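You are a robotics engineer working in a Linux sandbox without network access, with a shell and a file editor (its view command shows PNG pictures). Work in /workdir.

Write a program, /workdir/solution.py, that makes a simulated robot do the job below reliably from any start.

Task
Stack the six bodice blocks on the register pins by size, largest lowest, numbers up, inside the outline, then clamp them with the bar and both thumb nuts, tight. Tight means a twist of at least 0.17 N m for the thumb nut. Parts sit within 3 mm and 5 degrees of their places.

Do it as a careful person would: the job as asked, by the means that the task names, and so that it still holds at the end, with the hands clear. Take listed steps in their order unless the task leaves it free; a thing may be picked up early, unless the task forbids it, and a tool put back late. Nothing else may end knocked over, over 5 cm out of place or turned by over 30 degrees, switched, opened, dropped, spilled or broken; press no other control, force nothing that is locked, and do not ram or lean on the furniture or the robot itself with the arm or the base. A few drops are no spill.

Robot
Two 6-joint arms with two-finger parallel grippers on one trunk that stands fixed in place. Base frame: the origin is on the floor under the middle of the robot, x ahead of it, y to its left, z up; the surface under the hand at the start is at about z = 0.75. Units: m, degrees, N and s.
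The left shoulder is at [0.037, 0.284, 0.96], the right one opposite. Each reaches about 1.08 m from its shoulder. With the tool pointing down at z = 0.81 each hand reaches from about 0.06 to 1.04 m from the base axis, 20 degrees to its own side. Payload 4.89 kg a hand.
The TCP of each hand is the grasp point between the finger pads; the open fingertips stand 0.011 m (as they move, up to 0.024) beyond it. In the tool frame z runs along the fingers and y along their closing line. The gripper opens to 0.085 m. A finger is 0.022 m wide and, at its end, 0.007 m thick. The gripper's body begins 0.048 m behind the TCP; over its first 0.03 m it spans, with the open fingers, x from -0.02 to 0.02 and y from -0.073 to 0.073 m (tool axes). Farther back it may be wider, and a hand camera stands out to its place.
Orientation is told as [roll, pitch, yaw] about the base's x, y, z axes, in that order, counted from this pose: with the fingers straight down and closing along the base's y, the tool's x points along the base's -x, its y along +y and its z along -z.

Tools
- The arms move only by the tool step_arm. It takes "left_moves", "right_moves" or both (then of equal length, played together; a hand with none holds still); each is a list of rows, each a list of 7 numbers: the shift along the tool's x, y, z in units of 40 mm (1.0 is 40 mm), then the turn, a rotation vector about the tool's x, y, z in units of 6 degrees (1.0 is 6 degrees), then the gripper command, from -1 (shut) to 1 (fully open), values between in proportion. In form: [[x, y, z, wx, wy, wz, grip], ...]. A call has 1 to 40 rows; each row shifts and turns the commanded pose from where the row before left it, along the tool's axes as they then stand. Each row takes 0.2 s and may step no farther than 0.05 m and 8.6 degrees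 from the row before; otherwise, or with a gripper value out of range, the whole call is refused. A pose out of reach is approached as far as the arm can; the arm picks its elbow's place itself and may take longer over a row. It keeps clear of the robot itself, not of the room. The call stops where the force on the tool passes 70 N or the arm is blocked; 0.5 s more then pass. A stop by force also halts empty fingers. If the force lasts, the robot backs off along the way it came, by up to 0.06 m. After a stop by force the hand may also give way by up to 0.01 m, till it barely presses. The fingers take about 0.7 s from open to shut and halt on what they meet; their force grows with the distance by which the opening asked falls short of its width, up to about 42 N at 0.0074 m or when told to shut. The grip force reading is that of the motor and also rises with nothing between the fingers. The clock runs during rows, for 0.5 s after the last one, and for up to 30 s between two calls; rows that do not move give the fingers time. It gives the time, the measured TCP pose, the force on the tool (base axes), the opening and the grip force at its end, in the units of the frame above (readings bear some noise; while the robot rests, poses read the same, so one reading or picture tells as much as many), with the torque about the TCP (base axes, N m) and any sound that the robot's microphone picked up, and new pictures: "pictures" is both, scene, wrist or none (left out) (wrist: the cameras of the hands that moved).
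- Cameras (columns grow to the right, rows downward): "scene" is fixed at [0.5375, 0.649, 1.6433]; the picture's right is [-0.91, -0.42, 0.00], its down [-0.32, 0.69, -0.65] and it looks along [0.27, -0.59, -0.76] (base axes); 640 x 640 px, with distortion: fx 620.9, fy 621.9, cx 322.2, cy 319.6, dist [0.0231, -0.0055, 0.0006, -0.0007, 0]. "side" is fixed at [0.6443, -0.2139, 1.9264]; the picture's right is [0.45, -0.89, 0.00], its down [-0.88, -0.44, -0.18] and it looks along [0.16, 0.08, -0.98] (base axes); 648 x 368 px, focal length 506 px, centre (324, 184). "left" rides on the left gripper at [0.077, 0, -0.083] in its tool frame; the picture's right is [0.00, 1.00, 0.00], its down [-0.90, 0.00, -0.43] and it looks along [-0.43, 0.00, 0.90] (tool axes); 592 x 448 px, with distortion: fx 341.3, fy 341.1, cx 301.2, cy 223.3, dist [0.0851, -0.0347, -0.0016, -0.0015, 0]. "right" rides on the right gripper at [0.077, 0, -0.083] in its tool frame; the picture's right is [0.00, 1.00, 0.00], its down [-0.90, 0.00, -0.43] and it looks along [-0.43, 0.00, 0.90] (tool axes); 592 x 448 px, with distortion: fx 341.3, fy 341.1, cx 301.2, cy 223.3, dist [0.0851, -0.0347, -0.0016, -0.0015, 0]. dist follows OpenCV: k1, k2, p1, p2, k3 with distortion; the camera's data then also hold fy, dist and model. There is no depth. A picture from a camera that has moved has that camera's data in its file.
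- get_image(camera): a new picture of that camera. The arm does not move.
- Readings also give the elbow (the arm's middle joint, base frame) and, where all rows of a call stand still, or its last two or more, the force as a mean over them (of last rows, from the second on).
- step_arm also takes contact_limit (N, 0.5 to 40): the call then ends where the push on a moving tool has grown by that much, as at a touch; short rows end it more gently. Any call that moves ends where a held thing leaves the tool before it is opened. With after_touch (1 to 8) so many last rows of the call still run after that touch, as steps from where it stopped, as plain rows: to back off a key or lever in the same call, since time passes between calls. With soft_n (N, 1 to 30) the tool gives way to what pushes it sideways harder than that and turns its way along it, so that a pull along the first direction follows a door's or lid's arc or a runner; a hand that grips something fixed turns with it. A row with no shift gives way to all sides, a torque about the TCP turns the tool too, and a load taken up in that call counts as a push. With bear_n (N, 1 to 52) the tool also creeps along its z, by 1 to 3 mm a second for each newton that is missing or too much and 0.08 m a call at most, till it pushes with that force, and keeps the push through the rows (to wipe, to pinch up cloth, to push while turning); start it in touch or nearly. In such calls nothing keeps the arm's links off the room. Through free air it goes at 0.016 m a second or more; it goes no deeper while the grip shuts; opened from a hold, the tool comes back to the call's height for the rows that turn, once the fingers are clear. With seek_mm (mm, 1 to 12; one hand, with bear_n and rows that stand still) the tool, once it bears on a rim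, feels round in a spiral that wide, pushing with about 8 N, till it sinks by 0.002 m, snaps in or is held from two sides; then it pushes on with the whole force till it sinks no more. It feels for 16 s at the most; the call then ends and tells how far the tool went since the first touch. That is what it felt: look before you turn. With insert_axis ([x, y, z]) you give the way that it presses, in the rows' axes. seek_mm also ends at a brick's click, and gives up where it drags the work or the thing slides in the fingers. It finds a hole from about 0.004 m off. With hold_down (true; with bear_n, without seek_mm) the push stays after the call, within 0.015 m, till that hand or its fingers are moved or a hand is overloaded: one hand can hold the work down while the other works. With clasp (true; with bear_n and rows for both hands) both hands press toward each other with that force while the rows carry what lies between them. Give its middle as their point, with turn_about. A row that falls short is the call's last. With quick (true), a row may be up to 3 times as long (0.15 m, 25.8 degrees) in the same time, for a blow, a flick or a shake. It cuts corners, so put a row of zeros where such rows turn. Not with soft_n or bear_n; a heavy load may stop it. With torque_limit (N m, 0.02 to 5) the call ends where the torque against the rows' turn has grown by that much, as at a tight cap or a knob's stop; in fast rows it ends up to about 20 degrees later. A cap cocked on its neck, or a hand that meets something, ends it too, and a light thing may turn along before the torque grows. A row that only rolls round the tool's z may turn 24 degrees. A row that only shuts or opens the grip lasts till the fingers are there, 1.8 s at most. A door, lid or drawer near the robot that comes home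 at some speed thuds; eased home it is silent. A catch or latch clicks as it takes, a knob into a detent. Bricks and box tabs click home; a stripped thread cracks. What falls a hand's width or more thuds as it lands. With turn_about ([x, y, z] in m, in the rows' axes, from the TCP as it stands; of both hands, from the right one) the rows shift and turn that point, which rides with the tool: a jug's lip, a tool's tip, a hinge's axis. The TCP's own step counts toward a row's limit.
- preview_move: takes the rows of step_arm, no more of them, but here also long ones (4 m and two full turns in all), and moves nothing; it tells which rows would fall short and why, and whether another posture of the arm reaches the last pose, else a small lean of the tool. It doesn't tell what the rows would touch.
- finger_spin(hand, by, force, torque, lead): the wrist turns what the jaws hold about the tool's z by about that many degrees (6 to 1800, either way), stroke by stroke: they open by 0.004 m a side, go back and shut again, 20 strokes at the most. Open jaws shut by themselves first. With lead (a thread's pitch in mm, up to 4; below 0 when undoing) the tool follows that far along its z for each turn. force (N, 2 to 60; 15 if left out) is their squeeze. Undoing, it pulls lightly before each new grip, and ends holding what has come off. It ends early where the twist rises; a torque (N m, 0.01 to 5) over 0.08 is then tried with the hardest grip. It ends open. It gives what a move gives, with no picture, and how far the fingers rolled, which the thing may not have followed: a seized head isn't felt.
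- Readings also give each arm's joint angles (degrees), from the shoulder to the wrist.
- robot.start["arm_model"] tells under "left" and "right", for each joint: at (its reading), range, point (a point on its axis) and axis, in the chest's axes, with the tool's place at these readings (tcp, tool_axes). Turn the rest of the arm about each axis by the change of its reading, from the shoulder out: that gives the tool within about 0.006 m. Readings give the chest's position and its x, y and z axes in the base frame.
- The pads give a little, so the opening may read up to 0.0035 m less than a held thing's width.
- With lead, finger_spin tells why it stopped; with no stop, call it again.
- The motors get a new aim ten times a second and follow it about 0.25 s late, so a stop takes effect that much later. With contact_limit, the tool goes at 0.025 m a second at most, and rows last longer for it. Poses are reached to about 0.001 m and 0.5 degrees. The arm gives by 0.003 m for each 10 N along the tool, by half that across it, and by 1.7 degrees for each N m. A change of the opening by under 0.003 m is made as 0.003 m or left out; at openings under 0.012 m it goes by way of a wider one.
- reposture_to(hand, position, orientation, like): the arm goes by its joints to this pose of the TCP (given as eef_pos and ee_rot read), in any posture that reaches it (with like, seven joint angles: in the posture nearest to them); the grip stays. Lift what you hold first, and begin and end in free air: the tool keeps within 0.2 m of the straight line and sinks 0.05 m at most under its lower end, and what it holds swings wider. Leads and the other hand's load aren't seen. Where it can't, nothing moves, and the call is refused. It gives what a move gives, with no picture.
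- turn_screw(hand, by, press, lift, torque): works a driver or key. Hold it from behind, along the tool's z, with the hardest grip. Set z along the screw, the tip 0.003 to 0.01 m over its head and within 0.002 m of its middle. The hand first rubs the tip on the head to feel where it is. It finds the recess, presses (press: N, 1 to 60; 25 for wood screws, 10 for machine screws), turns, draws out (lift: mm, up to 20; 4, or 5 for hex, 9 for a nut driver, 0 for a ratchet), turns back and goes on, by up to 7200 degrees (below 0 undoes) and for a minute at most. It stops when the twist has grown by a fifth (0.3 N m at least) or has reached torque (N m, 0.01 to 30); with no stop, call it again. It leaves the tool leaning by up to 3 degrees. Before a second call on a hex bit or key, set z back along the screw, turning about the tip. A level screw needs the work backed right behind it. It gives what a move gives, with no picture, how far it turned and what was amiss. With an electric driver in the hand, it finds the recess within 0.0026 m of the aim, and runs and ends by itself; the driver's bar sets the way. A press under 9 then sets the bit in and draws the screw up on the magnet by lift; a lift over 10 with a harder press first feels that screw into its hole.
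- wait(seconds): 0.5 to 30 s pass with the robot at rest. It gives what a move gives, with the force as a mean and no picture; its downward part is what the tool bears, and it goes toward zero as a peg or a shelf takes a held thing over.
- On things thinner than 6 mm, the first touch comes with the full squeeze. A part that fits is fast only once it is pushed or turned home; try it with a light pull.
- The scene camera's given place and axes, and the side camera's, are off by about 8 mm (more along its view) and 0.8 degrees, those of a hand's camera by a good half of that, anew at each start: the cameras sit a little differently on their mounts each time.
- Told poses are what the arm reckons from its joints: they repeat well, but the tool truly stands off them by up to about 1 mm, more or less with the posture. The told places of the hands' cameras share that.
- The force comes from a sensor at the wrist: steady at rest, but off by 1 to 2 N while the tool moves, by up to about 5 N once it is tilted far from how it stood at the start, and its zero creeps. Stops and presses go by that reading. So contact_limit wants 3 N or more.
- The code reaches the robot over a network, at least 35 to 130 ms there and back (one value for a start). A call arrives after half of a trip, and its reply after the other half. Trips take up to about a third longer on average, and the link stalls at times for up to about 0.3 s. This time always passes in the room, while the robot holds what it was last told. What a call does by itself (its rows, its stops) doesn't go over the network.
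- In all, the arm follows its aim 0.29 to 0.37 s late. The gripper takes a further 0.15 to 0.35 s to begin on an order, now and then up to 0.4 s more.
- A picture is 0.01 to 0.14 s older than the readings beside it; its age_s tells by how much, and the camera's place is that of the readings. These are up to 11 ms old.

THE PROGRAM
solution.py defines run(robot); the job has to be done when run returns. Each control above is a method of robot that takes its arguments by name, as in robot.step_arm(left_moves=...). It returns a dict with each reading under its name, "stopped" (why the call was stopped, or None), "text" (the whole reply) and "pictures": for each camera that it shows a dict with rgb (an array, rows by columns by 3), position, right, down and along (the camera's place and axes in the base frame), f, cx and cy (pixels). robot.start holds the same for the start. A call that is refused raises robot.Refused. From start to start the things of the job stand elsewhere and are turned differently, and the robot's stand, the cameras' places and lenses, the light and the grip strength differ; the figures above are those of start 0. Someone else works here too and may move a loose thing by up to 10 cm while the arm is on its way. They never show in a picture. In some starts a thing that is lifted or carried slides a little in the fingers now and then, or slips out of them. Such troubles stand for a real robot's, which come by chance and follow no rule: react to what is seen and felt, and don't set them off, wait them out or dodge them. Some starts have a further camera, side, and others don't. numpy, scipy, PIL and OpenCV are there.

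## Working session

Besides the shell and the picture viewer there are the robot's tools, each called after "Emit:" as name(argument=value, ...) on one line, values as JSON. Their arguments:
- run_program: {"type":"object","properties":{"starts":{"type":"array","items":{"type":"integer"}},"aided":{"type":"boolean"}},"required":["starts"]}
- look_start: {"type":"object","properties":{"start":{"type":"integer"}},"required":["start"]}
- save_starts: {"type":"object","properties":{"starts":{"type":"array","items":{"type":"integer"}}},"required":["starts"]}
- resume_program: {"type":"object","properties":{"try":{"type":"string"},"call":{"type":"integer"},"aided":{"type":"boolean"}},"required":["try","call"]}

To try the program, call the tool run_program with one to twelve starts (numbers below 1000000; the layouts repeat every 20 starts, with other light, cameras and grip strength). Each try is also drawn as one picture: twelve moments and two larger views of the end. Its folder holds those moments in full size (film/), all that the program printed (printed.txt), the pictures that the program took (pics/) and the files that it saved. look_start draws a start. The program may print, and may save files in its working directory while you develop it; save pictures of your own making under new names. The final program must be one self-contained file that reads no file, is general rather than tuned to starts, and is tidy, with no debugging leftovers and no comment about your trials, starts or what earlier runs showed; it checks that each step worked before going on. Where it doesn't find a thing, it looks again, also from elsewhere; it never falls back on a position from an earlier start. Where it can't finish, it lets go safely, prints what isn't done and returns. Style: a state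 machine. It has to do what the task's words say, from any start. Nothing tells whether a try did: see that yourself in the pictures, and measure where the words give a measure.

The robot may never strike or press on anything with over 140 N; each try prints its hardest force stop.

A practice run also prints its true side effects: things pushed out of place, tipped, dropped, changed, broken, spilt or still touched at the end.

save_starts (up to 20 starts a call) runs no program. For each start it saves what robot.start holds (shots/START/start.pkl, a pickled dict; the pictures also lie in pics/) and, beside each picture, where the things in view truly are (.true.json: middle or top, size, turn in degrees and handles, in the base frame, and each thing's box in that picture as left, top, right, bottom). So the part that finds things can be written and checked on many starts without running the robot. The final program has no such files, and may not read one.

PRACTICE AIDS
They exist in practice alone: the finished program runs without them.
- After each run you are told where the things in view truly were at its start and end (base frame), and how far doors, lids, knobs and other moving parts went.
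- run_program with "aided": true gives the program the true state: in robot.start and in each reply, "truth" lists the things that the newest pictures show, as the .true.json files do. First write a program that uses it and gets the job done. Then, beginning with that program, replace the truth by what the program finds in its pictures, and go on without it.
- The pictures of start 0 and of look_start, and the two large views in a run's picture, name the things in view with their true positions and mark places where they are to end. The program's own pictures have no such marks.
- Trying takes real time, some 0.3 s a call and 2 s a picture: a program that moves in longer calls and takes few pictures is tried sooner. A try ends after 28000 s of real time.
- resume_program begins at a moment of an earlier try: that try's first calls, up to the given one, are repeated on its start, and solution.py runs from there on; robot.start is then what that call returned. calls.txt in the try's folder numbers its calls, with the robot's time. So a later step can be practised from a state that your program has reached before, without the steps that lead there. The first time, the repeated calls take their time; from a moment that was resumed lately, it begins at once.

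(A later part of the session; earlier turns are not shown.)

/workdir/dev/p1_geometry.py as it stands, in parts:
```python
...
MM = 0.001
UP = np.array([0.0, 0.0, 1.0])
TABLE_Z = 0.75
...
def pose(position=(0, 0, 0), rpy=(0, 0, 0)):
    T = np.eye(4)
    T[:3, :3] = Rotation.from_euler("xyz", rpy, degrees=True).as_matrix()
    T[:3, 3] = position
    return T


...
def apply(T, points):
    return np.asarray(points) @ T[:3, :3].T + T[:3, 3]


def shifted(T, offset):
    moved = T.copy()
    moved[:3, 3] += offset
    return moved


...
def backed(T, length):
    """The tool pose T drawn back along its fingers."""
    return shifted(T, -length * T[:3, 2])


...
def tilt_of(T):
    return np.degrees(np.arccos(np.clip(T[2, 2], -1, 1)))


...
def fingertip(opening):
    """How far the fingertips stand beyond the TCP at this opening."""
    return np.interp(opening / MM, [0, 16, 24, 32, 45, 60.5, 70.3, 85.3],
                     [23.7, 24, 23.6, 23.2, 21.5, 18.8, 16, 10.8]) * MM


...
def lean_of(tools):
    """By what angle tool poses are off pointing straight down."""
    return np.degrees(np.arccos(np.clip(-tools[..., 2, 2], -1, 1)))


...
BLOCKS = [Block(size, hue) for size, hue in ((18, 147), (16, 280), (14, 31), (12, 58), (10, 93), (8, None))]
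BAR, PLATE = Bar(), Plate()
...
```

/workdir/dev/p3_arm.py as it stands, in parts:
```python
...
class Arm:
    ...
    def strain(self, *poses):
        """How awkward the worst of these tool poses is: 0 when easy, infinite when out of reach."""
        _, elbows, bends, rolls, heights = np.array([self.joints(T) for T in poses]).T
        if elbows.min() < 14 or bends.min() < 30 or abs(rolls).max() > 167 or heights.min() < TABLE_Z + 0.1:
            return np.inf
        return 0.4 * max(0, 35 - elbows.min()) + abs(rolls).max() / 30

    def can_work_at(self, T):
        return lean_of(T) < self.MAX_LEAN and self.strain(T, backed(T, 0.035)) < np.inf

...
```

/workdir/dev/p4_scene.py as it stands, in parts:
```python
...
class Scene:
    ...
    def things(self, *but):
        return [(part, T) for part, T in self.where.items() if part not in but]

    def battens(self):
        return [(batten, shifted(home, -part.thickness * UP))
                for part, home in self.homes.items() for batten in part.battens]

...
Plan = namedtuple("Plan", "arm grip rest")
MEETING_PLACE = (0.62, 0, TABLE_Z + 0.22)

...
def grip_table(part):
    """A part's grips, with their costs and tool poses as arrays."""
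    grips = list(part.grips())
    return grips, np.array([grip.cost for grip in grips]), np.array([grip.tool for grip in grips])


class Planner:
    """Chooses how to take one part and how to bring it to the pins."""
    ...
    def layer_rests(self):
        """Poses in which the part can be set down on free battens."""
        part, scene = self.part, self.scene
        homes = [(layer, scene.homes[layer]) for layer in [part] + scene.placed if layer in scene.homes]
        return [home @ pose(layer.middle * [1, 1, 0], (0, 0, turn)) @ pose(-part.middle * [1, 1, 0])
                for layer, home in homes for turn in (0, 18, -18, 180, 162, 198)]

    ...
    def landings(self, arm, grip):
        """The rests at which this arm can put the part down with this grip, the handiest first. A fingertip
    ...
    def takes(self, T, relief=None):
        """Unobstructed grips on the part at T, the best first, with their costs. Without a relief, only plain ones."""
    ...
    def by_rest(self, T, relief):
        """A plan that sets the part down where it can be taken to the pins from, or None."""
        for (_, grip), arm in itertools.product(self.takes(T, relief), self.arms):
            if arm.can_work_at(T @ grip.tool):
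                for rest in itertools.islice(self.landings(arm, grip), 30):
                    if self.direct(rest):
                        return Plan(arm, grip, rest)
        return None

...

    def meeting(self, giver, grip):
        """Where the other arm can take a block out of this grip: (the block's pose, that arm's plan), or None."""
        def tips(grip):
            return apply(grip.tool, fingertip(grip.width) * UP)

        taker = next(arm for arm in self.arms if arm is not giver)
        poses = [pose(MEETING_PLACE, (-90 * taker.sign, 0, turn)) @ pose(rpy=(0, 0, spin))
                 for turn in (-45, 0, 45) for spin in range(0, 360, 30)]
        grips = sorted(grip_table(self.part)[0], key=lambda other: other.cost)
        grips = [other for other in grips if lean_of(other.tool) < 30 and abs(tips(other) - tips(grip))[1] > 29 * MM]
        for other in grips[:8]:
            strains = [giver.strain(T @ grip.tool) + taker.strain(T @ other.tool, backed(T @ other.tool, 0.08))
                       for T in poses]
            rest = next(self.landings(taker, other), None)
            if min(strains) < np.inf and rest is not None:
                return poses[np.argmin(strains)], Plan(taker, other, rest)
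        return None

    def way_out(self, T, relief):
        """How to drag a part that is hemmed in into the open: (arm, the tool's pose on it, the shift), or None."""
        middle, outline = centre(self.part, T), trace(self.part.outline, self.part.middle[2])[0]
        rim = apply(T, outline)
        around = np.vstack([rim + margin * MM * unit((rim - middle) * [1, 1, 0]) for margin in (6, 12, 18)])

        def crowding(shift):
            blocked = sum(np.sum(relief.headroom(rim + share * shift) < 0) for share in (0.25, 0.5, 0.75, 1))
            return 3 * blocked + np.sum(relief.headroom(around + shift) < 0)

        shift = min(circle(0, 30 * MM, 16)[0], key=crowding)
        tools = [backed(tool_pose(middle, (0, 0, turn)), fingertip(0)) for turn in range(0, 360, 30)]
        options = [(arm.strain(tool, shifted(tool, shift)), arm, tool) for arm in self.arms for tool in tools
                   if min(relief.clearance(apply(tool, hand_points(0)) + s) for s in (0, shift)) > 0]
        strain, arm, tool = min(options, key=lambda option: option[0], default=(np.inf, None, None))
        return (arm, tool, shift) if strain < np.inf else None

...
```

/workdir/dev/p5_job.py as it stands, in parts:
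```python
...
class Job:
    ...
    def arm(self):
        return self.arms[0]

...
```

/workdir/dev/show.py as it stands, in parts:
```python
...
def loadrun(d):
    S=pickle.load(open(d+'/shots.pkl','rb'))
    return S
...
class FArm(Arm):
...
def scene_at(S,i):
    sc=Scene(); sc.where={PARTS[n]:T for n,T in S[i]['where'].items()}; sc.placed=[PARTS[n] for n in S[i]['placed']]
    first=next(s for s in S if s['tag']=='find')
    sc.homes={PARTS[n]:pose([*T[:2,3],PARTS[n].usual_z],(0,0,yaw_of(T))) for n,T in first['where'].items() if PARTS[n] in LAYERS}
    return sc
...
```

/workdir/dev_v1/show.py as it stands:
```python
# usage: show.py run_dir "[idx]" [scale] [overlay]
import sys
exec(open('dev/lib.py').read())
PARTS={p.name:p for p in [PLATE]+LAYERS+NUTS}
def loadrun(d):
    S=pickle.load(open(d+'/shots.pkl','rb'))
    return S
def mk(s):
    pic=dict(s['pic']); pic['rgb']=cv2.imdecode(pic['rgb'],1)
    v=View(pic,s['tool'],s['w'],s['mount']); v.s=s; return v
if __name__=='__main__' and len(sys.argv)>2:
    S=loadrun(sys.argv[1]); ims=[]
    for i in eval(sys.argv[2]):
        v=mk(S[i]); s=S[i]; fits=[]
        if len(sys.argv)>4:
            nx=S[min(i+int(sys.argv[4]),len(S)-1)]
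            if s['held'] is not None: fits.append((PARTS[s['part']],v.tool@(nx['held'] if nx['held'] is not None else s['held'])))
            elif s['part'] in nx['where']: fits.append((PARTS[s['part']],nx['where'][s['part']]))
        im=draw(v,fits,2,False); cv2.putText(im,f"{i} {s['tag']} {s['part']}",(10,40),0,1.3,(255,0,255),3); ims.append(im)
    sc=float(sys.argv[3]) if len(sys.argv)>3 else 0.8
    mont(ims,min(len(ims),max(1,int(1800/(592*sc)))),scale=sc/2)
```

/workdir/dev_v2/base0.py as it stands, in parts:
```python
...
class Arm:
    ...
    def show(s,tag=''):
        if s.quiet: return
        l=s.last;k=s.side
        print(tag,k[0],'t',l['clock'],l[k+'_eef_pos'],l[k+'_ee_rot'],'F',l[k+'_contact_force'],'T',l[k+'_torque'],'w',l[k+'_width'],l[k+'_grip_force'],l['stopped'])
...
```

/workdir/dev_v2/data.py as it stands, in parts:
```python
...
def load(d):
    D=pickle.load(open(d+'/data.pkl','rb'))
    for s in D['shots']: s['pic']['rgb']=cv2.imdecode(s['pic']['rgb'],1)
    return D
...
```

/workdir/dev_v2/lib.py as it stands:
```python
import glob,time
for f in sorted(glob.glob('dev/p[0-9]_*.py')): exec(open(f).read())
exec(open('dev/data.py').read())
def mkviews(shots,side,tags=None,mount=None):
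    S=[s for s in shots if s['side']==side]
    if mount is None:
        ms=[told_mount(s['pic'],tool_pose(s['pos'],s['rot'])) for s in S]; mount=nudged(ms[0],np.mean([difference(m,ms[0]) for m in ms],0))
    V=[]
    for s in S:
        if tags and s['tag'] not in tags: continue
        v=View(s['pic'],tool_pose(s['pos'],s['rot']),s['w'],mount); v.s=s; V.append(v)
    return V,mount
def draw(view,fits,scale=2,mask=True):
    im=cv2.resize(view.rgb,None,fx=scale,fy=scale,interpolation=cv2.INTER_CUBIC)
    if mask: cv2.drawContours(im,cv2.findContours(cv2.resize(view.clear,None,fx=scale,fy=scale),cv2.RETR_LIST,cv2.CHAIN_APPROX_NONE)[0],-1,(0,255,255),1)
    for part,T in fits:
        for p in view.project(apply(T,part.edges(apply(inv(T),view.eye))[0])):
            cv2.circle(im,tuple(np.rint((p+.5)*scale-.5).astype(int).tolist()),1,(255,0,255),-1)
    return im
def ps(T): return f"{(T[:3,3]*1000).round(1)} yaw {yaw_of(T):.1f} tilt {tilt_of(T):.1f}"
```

```bash
cd /workdir; cut -c1-210 runs/026_start146/log.txt | grep -v "^    fit block 12 \[0, 1, 2\]"
```

```text
FIND block 12 #0 t292
    best_fit block 12 [0, 1, 2] sup 0.75 h 0.76 w 0.72 vis 1.00 [860.9  36.2 767.5] yaw 120.1 tilt 172.6 d [-0.   0.   0.   0.   0.1  0. ]
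DRAG block 12 #4 t302
    #10 l t322 to [864.9  47.2 792.7] el 34 err [ 0.  -0.   6.9  0.   0.  -0.1] F [-0.6, -0.5, 1.1] w 0.0 g 23.5 4 row 10 (left hand): the force on the tool changed by as much as 
    #11 l t325 to [864.9  17.2 799.6] el 27 err [ 0.8  1.4 -4.   0.2 -0.2  0. ] F [0.7, 2.0, 5.7] w 0.0 g 24.9  
    #12 l t326 to [865.7  18.6 815.6] el 26 err [-1.  -1.4 -3.8 -0.2  0.2 -0. ] F [-0.1, -0.2, -0.3] w 0.0 g 24.0  
FIND block 12 #13 t328
    fit block 12 [3, 4, 5] sup 0.30 h 0.17 w 0.23 vis 1.00 [862.1   9.9 764. ] yaw 122.0 tilt 170.2 d [ 1.3  3.7 -3.5  2.4  0.7  1.8]
    fit block 12 [3, 4, 5] sup 0.50 h 0.09 w 0.49 vis 1.00 [ 816.8 -134.4  767.5] yaw -87.0 tilt 1.6 d [ 1.9 -4.7 -5.5 -1.6 -0.4 -2. ]
    fit block 12 [3, 4, 5] sup 0.28 h 0.09 w 0.18 vis 1.00 [818.6  96.2 772.4] yaw -90.4 tilt 4.3 d [-0.3 -0.  -0.6  4.3 -0.2 -0.5]
    fit block 12 [3, 4, 5] sup 0.34 h 0.01 w 0.33 vis 1.00 [851.3  22.9 770.3] yaw -58.5 tilt 5.8 d [ 0.6  0.7 -2.7  5.   3.   1.5]
    fit block 12 [3, 4, 5] sup 0.34 h 0.15 w 0.27 vis 1.00 [814.2 106.2 773.5] yaw -91.3 tilt 2.5 d [ 1.6 -0.   0.5  1.9  1.7 -1.2]
    fit block 12 [3, 4, 5] sup 0.52 h 0.09 w 0.47 vis 1.00 [ 818.9 -134.3  767.5] yaw -87.2 tilt 1.7 d [ 0.9 -4.6 -5.5 -1.7 -0.1  2.8]
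    fit block 12 [3, 4, 5] sup 0.36 h 0.01 w 0.28 vis 1.00 [854.3  25.2 768. ] yaw -57.9 tilt 1.2 d [ 2.2 -1.1 -5.   0.3 -1.2  2.1]
    fit block 12 [3, 4, 5] sup 0.69 h 0.74 w 0.62 vis 1.00 [860.6  13.  763.9] yaw 119.1 tilt 173.7 d [ 1.  -0.9 -3.1  6.1 -1.5  3.9]
    fit block 12 [3, 4, 5] sup 0.21 h 0.11 w 0.15 vis 1.00 [821.1 104.6 766.2] yaw -89.0 tilt 178.8 d [ 0.2  0.5 -0.8  0.9 -0.7  1. ]
    fit block 12 [3, 4, 5] sup 0.81 h 0.88 w 0.77 vis 1.00 [860.6  12.8 764.1] yaw 119.8 tilt 172.0 d [-0.   0.3 -2.9  7.9 -0.3 -0.5]
    fit block 12 [3, 4, 5] sup 0.22 h 0.05 w 0.13 vis 1.00 [814.4  90.5 767.9] yaw 94.9 tilt 177.4 d [ 0.4  0.1  0.9  2.4  1.  -0.1]
    fit block 12 [3, 4, 5] sup 0.81 h 0.87 w 0.75 vis 1.00 [860.6  12.8 764. ] yaw 119.7 tilt 172.3 d [ 1.8  1.  -3.   7.7 -0.8  4.5]
    fit block 12 [3, 4, 5] sup 0.22 h 0.06 w 0.18 vis 1.00 [812.8  83.7 768.8] yaw 84.9 tilt 175.8 d [ 0.2 -0.7  1.8 -2.9 -3.  -0. ]
    best_fit block 12 [3, 4, 5] sup 0.81 h 0.88 w 0.78 vis 1.00 [860.6  12.8 764.1] yaw 119.8 tilt 172.0 d [ 0.  -0.  -0.   0.1  0.   0. ]
    plan right rpy [ 7. -4. 29.] grip [-180.    0.   90.] [  7.9  15.6 -19.5] joints [18. 24. 82. 11.  1.] rest False cpu 1.3
PICK block 12 #17 t336
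    fit block 12 [6, 7] sup 0.79 h 0.58 w 0.79 vis 1.00 [860.9  12.7 764.9] yaw 119.8 tilt 171.9 d [ 0.3 -0.1  0.8 -0.  -0.7 -0.1]
    #25 r t358 to [870.1  24.4 786.4] el 25 err [-0.2 -0.3 -0.3  0.1 -0.   0.1] F [0.1, 0.0, 0.5] w 0.0653 g 0.1 5 
    #27 r t362 to [870.1  24.4 806.4] el 24 err [ 0.2 -1.  -0.6  0.1 -0.   0.1] F [0.2, -0.2, -0.7] w 0.0507 g 29.6 12 
HAND_OVER block 12 #29 t365
    best_fit block 12 [8] sup 0.78 h 0.75 w 0.78 vis 0.85 [861.5  12.3 862.1] yaw 119.7 tilt 172.3 d [ 1.   0.4 -0.8 -0.3  0.6  0. ]
    fit block 12 [8] sup 0.60 h 0.48 w 0.60 vis 0.85 [860.7  11.8 862.6] yaw 119.7 tilt 172.3 d [ 0.2 -0.  -0.4 -0.3  0.3 -0.1]
    best_fit block 12 [9] sup 0.72 h 0.60 w 0.72 vis 0.85 [620.3  -1.6 970.4] yaw -136.2 tilt 89.6 d [-0.2 -0.1  0.1  0.2  0.2 -0.4]
    fit block 12 [9] sup 0.71 h 0.59 w 0.71 vis 0.85 [620.3  -1.6 970.4] yaw -135.8 tilt 89.8 d [-0.2 -0.1  0.1  0.1  0.1 -0.3]
    fit block 12 [10, 11] sup 0.67 h 0.36 w 0.59 vis 1.00 [621.3  -0.8 969.5] yaw -134.1 tilt 91.0 d [ 1.   0.8 -0.8 -0.6 -1.1 -0.4]
    #36 l t387 to [624.8  18.1 951.3] el 113 err [-0.3 -0.3 -0.2 -0.   0.2 -0.1] F [-2.3, 1.6, 3.7] w 0.0653 g 0.0 5 
    #39 r t394 to [666.  -67.9 969.6] el 25 err [-0.4 -1.8 -0.4 -0.1  0.1 -0.1] F [1.8, 0.2, 0.5] w 0.0647 g 0.0  
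SET_DOWN block 12 #41 t389
    #44 l t412 to [877.8 330.5 773. ] el 58 err [ 0.7 -0.4 12.1 -0.1 -0.2  0.1] F [0.0, 0.1, 0.3] w 0.0484 g 30.0 4 row 16 (left hand): the force on the tool changed by as much as 
    #46 l t415 to [878.4 330.2 800.1] el 58 err [-0.7 -0.4  0.1  0.   0.   0. ] F [0.2, -0.1, -0.6] w 0.0647 g 0.0  
FIND block 12 #48 t418
    fit block 12 [12, 13, 14] sup 0.79 h 0.90 w 0.72 vis 1.00 [902.  335.7 772.3] yaw -91.5 tilt 0.6 d [ 0.9 -0.8 -0.8 -0.5  0.1  0.6]
    plan left rpy [-1. -0. -2.] grip [ 0.  0. 90.] [ 7.9 15.6 11.5] joints [ 3. 45. 89. -4.  1.] rest False cpu 0.2
PICK block 12 #52 t426
    fit block 12 [15, 16] sup 0.83 h 0.92 w 0.77 vis 1.00 [901.8 335.9 772.5] yaw -91.6 tilt 0.2 d [-0.2  0.2  0.1  0.7 -0.1 -0.1]
    #58 l t437 to [917.1 327.6 784. ] el 45 err [-0.2 -0.4  0.   0.   0.1 -0. ] F [0.0, 0.0, 0.6] w 0.0647 g 0.1 5 
    #60 l t441 to [917.1 327.6 804. ] el 45 err [-0.2 -0.4 -0.2  0.   0.1 -0. ] F [0.3, 0.0, -0.9] w 0.0507 g 30.0 12 
ALIGN block 12 #62 t444
    best_fit block 12 [18] sup 0.86 h 0.85 w 0.86 vis 0.84 [835.3 170.5 874. ] yaw -92.6 tilt 0.5 d [-0.1 -0.3  0.3 -0.2 -0.1 -0. ]
    fit block 12 [18] sup 0.85 h 0.85 w 0.85 vis 0.84 [835.3 170.5 874. ] yaw -92.6 tilt 0.4 d [-0.1 -0.2  0.3 -0.1 -0.1 -0. ]
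    fit register plate [17, 18] sup 0.91 h 0.92 w 0.89 vis 0.64 [812.2 102.4 765.9] yaw -92.6 tilt 0.0 d [-0.3  0.2  0.1  0.  -0.   0. ]
    best_fit block 12 [19] sup 0.84 h 0.86 w 0.84 vis 0.84 [811.8 101.9 833.1] yaw -92.6 tilt 0.2 d [-0.1  0.   0.3  0.3  0.1 -0. ]
    fit block 12 [19] sup 0.84 h 0.85 w 0.84 vis 0.84 [811.8 101.9 833. ] yaw -92.6 tilt 0.2 d [-0.1  0.   0.2  0.1  0.1 -0. ]
    fit register plate [17, 18, 19] sup 0.90 h 0.93 w 0.86 vis 0.64 [812.2 102.3 765.8] yaw -92.6 tilt 0.0 d [ 0.  -0.  -0.1  0.  -0.  -0. ]
INSERT block 12 #66 t453
    #67 l t454 to [827.3  93.5 841. ] el 52 err [ 0.4 -0.  -0.2 -0.1 -0.  -0. ] F [0.2, -0.2, 0.1] w 0.0507 g 29.9  
    #68 l t456 to [827.3  93.5 832. ] el 53 err [ 0.2 -0.2 -0.4 -0.1 -0.1 -0. ] F [0.1, -0.2, 0.5] w 0.0507 g 29.6 4 
    #69 l t459 to [827.3  93.5 804.3] el 54 err [ 0.5 -0.3  0.4 -0.1 -0.1 -0. ] F [0.1, -0.9, 2.1] w 0.0507 g 29.3 16 
    #71 l t462 to [827.4  93.5 819.3] el 53 err [ 0.2  0.1 -0.4  0.3  0.  -0. ] F [0.4, -0.2, -0.3] w 0.0647 g 0.0  
CHECK block 12 #73 t465
    fit register plate [20, 21] sup 0.92 h 0.86 w 0.86 vis 1.00 [812.3 102.2 766. ] yaw -92.6 tilt 0.0 d [ 0.2 -0.1  0.2 -0.  -0.  -0. ]
    best_fit block 12 [20, 21] sup 0.57 h 0.71 w 0.52 vis 1.00 [812.3 102.4 789.9] yaw -92.1 tilt 0.0 d [-0.1  0.1 -0.1  0.   0.   0.5]
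```

View /workdir/runs/026_start146/film.png

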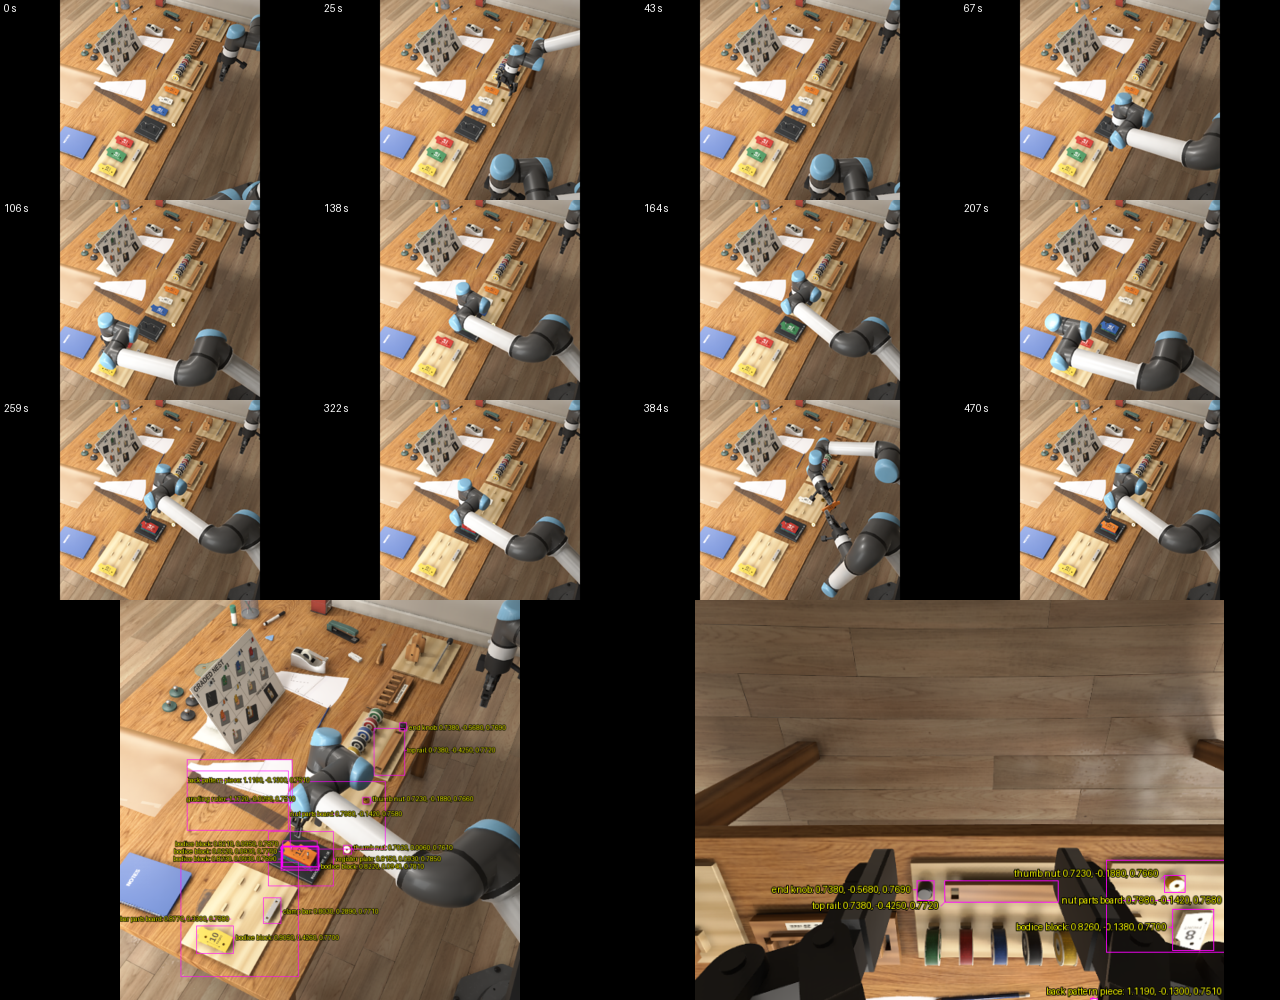

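```bash
cd /workdir; rm -rf runs/026*/pics; python3 - <<'E'
import json,glob,numpy as np
for s in range(20):
    f=glob.glob(f'shots/{s}/pics/*scene*.true.json') or glob.glob(f'shots/{s}/*scene*.true.json')
    if not f: continue
    d=json.load(open(f[0])); 
    if s==0: print(d if len(str(d))<600 else str(d)[:600])
    th=d['things'] if isinstance(d,dict) and 'things' in d else d
    out=[]
    for t in th:
        n=t.get('name')
        if n in('register plate','thumb nut') or 'board' in n: out.append(f"{n[:7]} {np.round(t.get('middle',t.get('top'))[:2],2)}"+(f"{np.round(t['size'][:2],2)}" if 'board' in n else ''))
    print(s,*out)
E
```

```text
{'time_s': 0.0, 'things': [{'name': 'register plate', 'centre': [0.835, 0.092, 0.785], 'size': [0.13, 0.15, 0.07], 'yaw': -94.0, 'tilt': 0, 'foot_top_z': [0.75, 0.82], 'box': [244, 333, 353, 422]}, {'name': 'bodice block', 'centre': [0.849, 0.32, 0.77], 'size': [0.06, 0.118, 0.006], 'yaw': -92.0, 'tilt': 0, 'foot_top_z': [0.767, 0.773], 'box': [190, 455, 265, 514]}, {'name': 'bodice block', 'centre': [0.808, -0.05, 0.77], 'size': [0.057, 0.114, 0.006], 'yaw': -91.0, 'tilt': 0, 'foot_top_z': [0.767, 0.773], 'box': [317, 304, 377, 343]}, {'name': 'bodice block', 'centre': [0.85, 0.232, 0.77], 'sTraceback (most recent call last):
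  File "<stdin>", line 11, in <module>
TypeError: 'NoneType' object is not subscriptable
```

```bash
cd /workdir; python3 - <<'E'
import json,glob,numpy as np
for s in range(20):
    f=glob.glob(f'shots/{s}/pics/*scene*.true.json')
    d=json.load(open(f[0])); out=[]
    for t in d['things']:
        n=t.get('name')
        if n in('register plate','thumb nut') or 'board' in n: out.append(f"{n[:5]} {np.round(t['centre'][:2],2)}"+(f"{np.round(t['size'][:2],2)}" if 'board' in n else ''))
    print(s,*out)
E
python3 - <<'E'
import cv2,numpy as np
ims=[cv2.imread(f'/workdir/shots/{s}/pics/000_scene.png') for s in (0,3,7,9,13,17)]
ims=[cv2.resize(i,(520,520)) for i in ims]
cv2.imwrite('/workdir/v/a.png',np.vstack([np.hstack(ims[:3]),np.hstack(ims[3:])]))
E
```

```text
0 regis [0.84 0.09] thumb [0.72 0.11] thumb [ 0.7  -0.07] nut p [ 0.78 -0.14][0.28 0.21] reel  [ 0.8  -0.45][0.28 0.21]
1 regis [0.83 0.19] thumb [0.71 0.1 ] thumb [ 0.68 -0.02] reel  [ 0.8  -0.35][0.28 0.21] bar p [0.84 0.43][0.28 0.21]
2 regis [0.73 0.08] thumb [ 0.58 -0.08] thumb [ 0.63 -0.18] bar p [0.75 0.33][0.28 0.21] nut p [ 0.68 -0.15][0.28 0.21]
3 regis [0.72 0.14] thumb [0.62 0.02] thumb [ 0.58 -0.06] reel  [ 0.7 -0.4][0.28 0.21]
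4 regis [0.79 0.19] thumb [0.68 0.16] thumb [0.63 0.04] bar p [0.8  0.43][0.28 0.21] nut p [ 0.75 -0.04][0.28 0.21]
5 regis [0.74 0.24] thumb [0.62 0.04] thumb [ 0.61 -0.04] bar p [0.73 0.48][0.28 0.21] nut p [0.7 0. ][0.28 0.21]
6 regis [0.82 0.09] thumb [0.7  0.01] thumb [ 0.72 -0.19] nut p [ 0.8  -0.14][0.28 0.21]
7 regis [0.69 0.09] thumb [0.55 0.13] thumb [ 0.53 -0.17] bar p [0.66 0.32][0.28 0.21] nut p [ 0.65 -0.14][0.28 0.21]
8 regis [0.78 0.09] thumb [0.66 0.04] thumb [ 0.68 -0.13] bar p [0.77 0.33][0.28 0.21] nut p [ 0.73 -0.15][0.28 0.21] reel  [ 0.75 -0.45][0.28 0.21]
9 regis [0.78 0.24] thumb [0.68 0.14] thumb [0.62 0.04] reel  [ 0.75 -0.3 ][0.28 0.21]
10 regis [0.82 0.14] thumb [0.7  0.14] thumb [ 0.7  -0.08] nut p [ 0.8  -0.09][0.28 0.21] bar p [0.84 0.38][0.28 0.21] reel  [ 0.8 -0.4][0.28 0.21]
11 regis [0.71 0.24] thumb [0.61 0.13] thumb [0.6  0.06] bar p [0.68 0.48][0.28 0.21] nut p [0.69 0.01][0.28 0.21]
12 regis [0.71 0.14] thumb [ 0.65 -0.04] thumb [ 0.57 -0.16] reel  [ 0.7 -0.4][0.28 0.21] nut p [ 0.7  -0.09][0.28 0.21]
13 regis [0.74 0.18] thumb [0.6  0.23] thumb [0.64 0.  ] bar p [0.71 0.42][0.28 0.21] reel  [ 0.7  -0.35][0.28 0.21]
14 regis [0.91 0.19] thumb [0.67 0.04] thumb [0.62 0.04] reel  [ 0.75 -0.35][0.28 0.21] nut p [ 0.75 -0.04][0.28 0.21]
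15 regis [0.79 0.24] thumb [0.68 0.03] thumb [ 0.74 -0.06] reel  [ 0.8 -0.3][0.28 0.21]
16 regis [0.83 0.25] thumb [0.71 0.16] thumb [ 0.68 -0.03] nut p [0.8  0.01][0.28 0.21] reel  [ 0.8 -0.3][0.28 0.21]
17 regis [0.68 0.18] thumb [0.56 0.25] thumb [ 0.53 -0.02] nut p [ 0.65 -0.04][0.28 0.21] bar p [0.66 0.44][0.28 0.21]
18 regis [0.79 0.14] thumb [0.64 0.17] thumb [ 0.62 -0.09] reel  [ 0.75 -0.4 ][0.28 0.21]
19 regis [0.74 0.09] thumb [ 0.62 -0.06] thumb [ 0.58 -0.2 ] reel  [ 0.7  -0.45][0.28 0.21]
```

View /workdir/v/a.png

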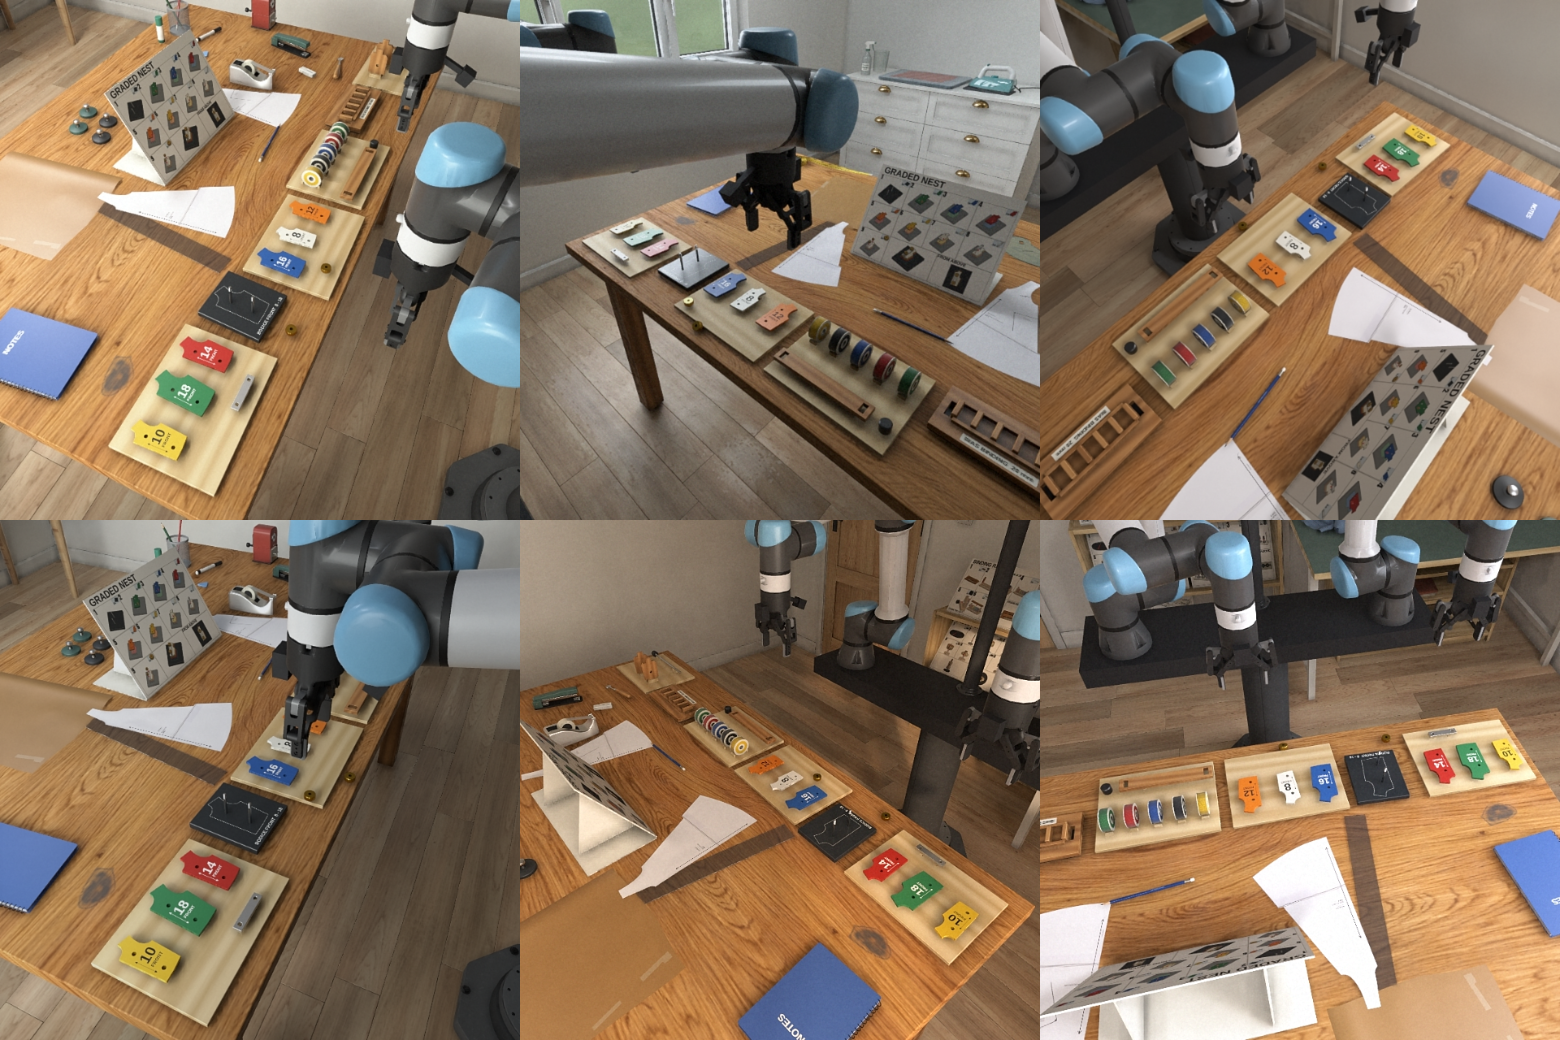

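```bash
cd /workdir; python3 - <<'E'
def sub(f, a, b, n=1):
    s=open(f).read(); assert s.count(a)>=1, (f,a); assert n!=1 or s.count(a)==1, (f,a,s.count(a)); open(f,'w').write(s.replace(a,b))
s='dev/p4_scene.py'
old=open(s).read()
i0=old.index("    def meeting(self"); i1=old.index("    def way_out(self")
new='''    def meeting(self, giver, grip):
        """Where, over the boards, the other arm can take a block out of this grip: (the block's pose, that
        arm's plan), or None."""
        def along(grip):
            return apply(grip.tool, fingertip(grip.width) * UP)[1]

        taker = next(arm for arm in self.arms if arm is not giver)
        others = [other for other in grip_table(self.part)[0]
                  if other.cost < 50 and lean_of(other.tool) < 90 and abs(along(other) - along(grip)) > 29 * MM]
        plans = (Plan(taker, other, rest) for other in sorted(others, key=lambda other: other.cost)
                 for rest in self.landings(taker, other))
        plan = next(plans, None)
        homes = sorted((home[:2, 3] for home in self.scene.homes.values()), key=lambda home: abs(home[1]))
        for nearer, (x, y) in itertools.product((0, 0.04, 0.08), homes if plan else ()):
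            poses = [pose((x - nearer, y, MEETING_Z), (-90 * taker.sign, 0, turn)) @ pose(rpy=(0, 0, spin))
                     for turn in range(-45, 46, 15) for spin in range(0, 360, 45)]
            strains = [giver.strain(T @ grip.tool, backed(T @ grip.tool, 0.06))
                       + taker.strain(T @ plan.grip.tool, backed(T @ plan.grip.tool, 0.08)) for T in poses]
            if min(strains) < np.inf:
                return poses[np.argmin(strains)], plan
        return None

'''
open(s,'w').write(old[:i0]+new+old[i1:])
sub(s,"MEETING_PLACE = (0.62, 0, TABLE_Z + 0.22)","MEETING_Z = TABLE_Z + 0.27")
sub(s,'''        for (_, grip), arm in itertools.product(self.takes(T, relief), self.arms):
            if arm.can_work_at(T @ grip.tool) and self.meeting(arm, grip):
                return Plan(arm, grip, None)
        return None
''','''        plans = (Plan(arm, grip, None) for _, grip in self.takes(T, relief) for arm in self.arms
                 if arm.can_work_at(T @ grip.tool))
        return next((plan for plan in itertools.islice(plans, 40) if self.meeting(plan.arm, plan.grip)), None)
''')
E
cat > /tmp/t.py <<'E'
import sys; sys.argv=sys.argv[:1]; exec(open('dev/show.py').read())
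for run in sorted(glob.glob('runs/02[25]_*')):
    S=loadrun(run); i=next(i for i,s in enumerate(S) if s['tag']=='find'); sc=scene_at(S,i); del S
    out=[]
    for part in BLOCKS[:1]:
        arms=[FArm('left'),FArm('right')]; P=Planner(sc,part,arms); G=[g for g in grip_table(part)[0] if lean_of(g.tool)>90]
        for giver in arms:
            for g in (min(G,key=lambda g:g.cost), G[17], G[1500]):
                t=time.time(); m=P.meeting(giver,g)
                out.append('%s %s %.1f'%(giver.side[0], m and (m[0][:2,3]*100).round(), time.time()-t))
    print(run[5:],(sc.where[PLATE][:2,3]*100).round(),*out)
E
python3 /tmp/t.py
```

```text
022_start101 [83. 20.] l None 0.1 l None 0.6 l None 0.4 r [73. 38.] 0.2 r [74. -3.] 0.2 r [ 82. -13.] 0.1
022_start114 [91. 18.] l None 0.1 l None 0.7 l None 0.5 r [69. 41.] 0.1 r [69. 41.] 0.1 r [ 77. -13.] 0.1
022_start116 [83. 26.] l None 0.1 l None 0.7 l None 0.5 r [66. 44.] 0.2 r [70. 44.] 0.1 r [70. 44.] 0.1
022_start118 [79. 15.] l None 0.1 l None 0.7 l None 0.5 r [69. 33.] 0.1 r [69. 33.] 0.1 r [ 77. -18.] 0.1
022_start120 [83. 10.] l None 0.1 l None 0.7 l None 0.5 r [74. 28.] 0.1 r [ 80. -23.] 0.1 r [ 80. -13.] 0.1
022_start122 [73.  9.] l None 0.1 l None 0.7 l None 0.5 r [ 70. -14.] 0.1 r [70. -4.] 0.0 r [70. -4.] 0.0
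022_start124 [79. 20.] l None 0.1 l None 0.7 l None 0.5 r [72. 38.] 0.1 r [72. 38.] 0.1 r [ 77. -13.] 0.1
022_start125 [74. 25.] l None 0.1 l None 0.7 l None 0.5 r [72. -8.] 0.1 r [72. -8.] 0.1 r [72.  1.] 0.0
022_start127 [69. 10.] l [67. -4.] 0.1 l [67. -4.] 0.1 l [67. -4.] 0.1 r [ 67. -13.] 0.1 r [67. -4.] 0.0 r [67. -4.] 0.0
022_start128 [77. 10.] l None 0.1 l None 0.7 l None 0.5 r [ 75. -24.] 0.1 r [ 75. -24.] 0.1 r [76. -5.] 0.0
022_start129 [78. 25.] l None 0.1 l None 0.7 l None 0.5 r [67. 44.] 0.1 r [67. 44.] 0.1 r [67. 44.] 0.1
022_start130 [82. 15.] l None 0.1 l None 0.7 l None 0.5 r [72. 33.] 0.2 r [72. 33.] 0.2 r [ 82. -18.] 0.1
025_start124 [79. 20.] l None 0.1 l None 0.7 l None 0.5 r [72. 38.] 0.1 r [73. -3.] 0.1 r [ 77. -13.] 0.1
025_start130 [82. 15.] l None 0.1 l None 0.7 l None 0.5 r [72. 33.] 0.2 r [72. 33.] 0.2 r [ 82. -18.] 0.1
025_start141 [83. 20.] l None 0.1 l None 0.7 l None 0.5 r [73. 38.] 0.2 r [74. -3.] 0.3 r [ 82. -13.] 0.1
025_start143 [72. 14.] l None 0.1 l None 0.7 l None 0.5 r [72. -8.] 0.1 r [72. -8.] 0.1 r [72.  1.] 0.0
025_start146 [81. 10.] l None 0.1 l None 0.7 l None 0.5 r [76. 29.] 0.2 r [ 82. -23.] 0.1 r [ 82. -13.] 0.1
025_start151 [71. 25.] l None 0.1 l None 0.7 l None 0.5 r [71. -8.] 0.1 r [71. -8.] 0.1 r [71.  2.] 0.0
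025_start152 [71. 16.] l None 0.1 l None 0.7 l None 0.5 r [72. -8.] 0.1 r [72. -8.] 0.1 r [72.  1.] 0.0
025_start153 [73. 19.] l None 0.1 l None 0.7 l None 0.5 r [ 72. -12.] 0.1 r [72. -3.] 0.0 r [72. -3.] 0.0
025_start154 [91. 18.] l None 0.1 l None 0.7 l None 0.5 r [69. 40.] 0.1 r [69. 40.] 0.1 r [ 77. -13.] 0.1
025_start155 [79. 23.] l None 0.1 l None 0.7 l None 0.5 r [68. 43.] 0.2 r [72. 43.] 0.1 r [72. 43.] 0.1
025_start157 [67. 19.] l None 0.1 l None 0.7 l None 0.5 r [ 67. -13.] 0.1 r [67. -3.] 0.0 r [67. -3.] 0.0
025_start159 [73. 10.] l None 0.1 l None 0.7 l None 0.5 r [ 72. -13.] 0.1 r [72. -4.] 0.0 r [72. -4.] 0.0
```

```bash
cd /workdir; python3 - <<'E'
def sub(f, a, b, n=1):
    s=open(f).read(); assert s.count(a)>=1, (f,a); assert n!=1 or s.count(a)==1, (f,a,s.count(a)); open(f,'w').write(s.replace(a,b))
s='dev/p4_scene.py'
sub(s,'''        """Poses in which the part can be set down on free battens."""
        part, scene = self.part, self.scene
        homes = [(layer, scene.homes[layer]) for layer in [part] + scene.placed if layer in scene.homes]
''','''        """Poses in which the part can be set down on free battens, or else on top of a smaller block."""
        part, scene = self.part, self.scene
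        homes = [(layer, scene.homes[layer]) for layer in [part] + scene.placed if layer in scene.homes]
        homes += [(block, shifted(T, part.thickness * UP)) for block, T in scene.things(part, *scene.placed)
                  if block in BLOCKS and tilt_of(T) < 3]
''')
E
python3 /tmp/t.py
```

```text
022_start101 [83. 20.] l [73. 38.] 0.2 l [73. 38.] 0.2 l [77. 38.] 0.1 r [73. 38.] 0.2 r [74. -3.] 0.3 r [ 82. -13.] 0.1
022_start114 [91. 18.] l [69. 41.] 0.1 l [69. 41.] 0.1 l [77.  6.] 0.1 r [69. 41.] 0.1 r [69. 41.] 0.1 r [ 77. -13.] 0.1
022_start116 [83. 26.] l [66. 44.] 0.2 l [66. 44.] 0.2 l [70. 44.] 0.1 r [66. 44.] 0.2 r [70. 44.] 0.1 r [70. 44.] 0.1
022_start118 [79. 15.] l [78. 29.] 0.1 l [78. 29.] 0.1 l [77.  1.] 0.0 r [69. 33.] 0.1 r [69. 33.] 0.1 r [ 77. -18.] 0.1
022_start120 [83. 10.] l [74. 28.] 0.1 l [74. 28.] 0.1 l [74. 28.] 0.1 r [74. 28.] 0.1 r [ 80. -23.] 0.1 r [ 80. -13.] 0.1
022_start122 [73.  9.] l [ 70. -14.] 0.1 l [ 70. -14.] 0.1 l [ 70. -14.] 0.1 r [ 70. -14.] 0.1 r [70. -4.] 0.0 r [70. -4.] 0.0
022_start124 [79. 20.] l [72. 38.] 0.1 l [72. 38.] 0.1 l [77.  6.] 0.1 r [72. 38.] 0.1 r [72. 38.] 0.1 r [ 77. -13.] 0.1
022_start125 [74. 25.] l [72. 10.] 0.1 l [72. 10.] 0.1 l [72.  1.] 0.0 r [72. -8.] 0.1 r [72. -8.] 0.1 r [72.  1.] 0.0
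022_start127 [69. 10.] l [ 67. -13.] 0.1 l [ 67. -13.] 0.1 l [67. -4.] 0.0 r [ 67. -13.] 0.1 r [67. -4.] 0.0 r [67. -4.] 0.0
022_start128 [77. 10.] l [ 75. -24.] 0.1 l [ 75. -24.] 0.1 l [ 75. -24.] 0.1 r [ 75. -24.] 0.1 r [ 75. -24.] 0.1 r [76. -5.] 0.0
022_start129 [78. 25.] l [67. 44.] 0.1 l [67. 44.] 0.1 l [77.  2.] 0.0 r [67. 44.] 0.1 r [67. 44.] 0.1 r [67. 44.] 0.1
022_start130 [82. 15.] l [76. 33.] 0.1 l [76. 33.] 0.1 l [76. 33.] 0.1 r [72. 33.] 0.2 r [72. 33.] 0.2 r [ 82. -18.] 0.1
025_start124 [79. 20.] l [72. 38.] 0.1 l [72. 38.] 0.1 l [77.  6.] 0.1 r [72. 38.] 0.1 r [73. -3.] 0.1 r [ 77. -13.] 0.1
025_start130 [82. 15.] l [76. 33.] 0.1 l [76. 33.] 0.1 l [76. 33.] 0.1 r [72. 33.] 0.2 r [72. 33.] 0.2 r [ 82. -18.] 0.1
025_start141 [83. 20.] l [73. 38.] 0.2 l [73. 38.] 0.2 l [77. 38.] 0.1 r [73. 38.] 0.2 r [74. -3.] 0.3 r [ 82. -13.] 0.1
025_start143 [72. 14.] l [71. 29.] 0.1 l [71. 29.] 0.1 l [72.  1.] 0.0 r [72. -8.] 0.1 r [72. -8.] 0.1 r [72.  1.] 0.0
025_start146 [81. 10.] l [76. 29.] 0.2 l [80. 29.] 0.1 l [80. 29.] 0.1 r [76. 29.] 0.2 r [ 82. -23.] 0.1 r [ 82. -13.] 0.1
025_start151 [71. 25.] l [71. -8.] 0.1 l [71.  2.] 0.0 l [71.  2.] 0.0 r [71. -8.] 0.1 r [71. -8.] 0.1 r [71.  2.] 0.0
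025_start152 [71. 16.] l [72. 29.] 0.1 l [72. 29.] 0.1 l [72.  1.] 0.0 r [72. -8.] 0.1 r [72. -8.] 0.1 r [72.  1.] 0.0
025_start153 [73. 19.] l [72.  6.] 0.1 l [72.  6.] 0.1 l [72.  6.] 0.1 r [ 72. -12.] 0.1 r [72. -3.] 0.0 r [72. -3.] 0.0
025_start154 [91. 18.] l [69. 40.] 0.1 l [69. 40.] 0.1 l [77.  6.] 0.1 r [69. 40.] 0.1 r [69. 40.] 0.1 r [ 77. -13.] 0.1
025_start155 [79. 23.] l [68. 43.] 0.2 l [68. 43.] 0.2 l [78.  2.] 0.1 r [68. 43.] 0.2 r [72. 43.] 0.1 r [72. 43.] 0.1
025_start157 [67. 19.] l [67.  6.] 0.1 l [67.  6.] 0.1 l [67. -3.] 0.0 r [ 67. -13.] 0.1 r [67. -3.] 0.0 r [67. -3.] 0.0
025_start159 [73. 10.] l [ 72. -23.] 0.1 l [76. 25.] 0.1 l [ 72. -13.] 0.1 r [ 72. -13.] 0.1 r [72. -4.] 0.0 r [72. -4.] 0.0
```

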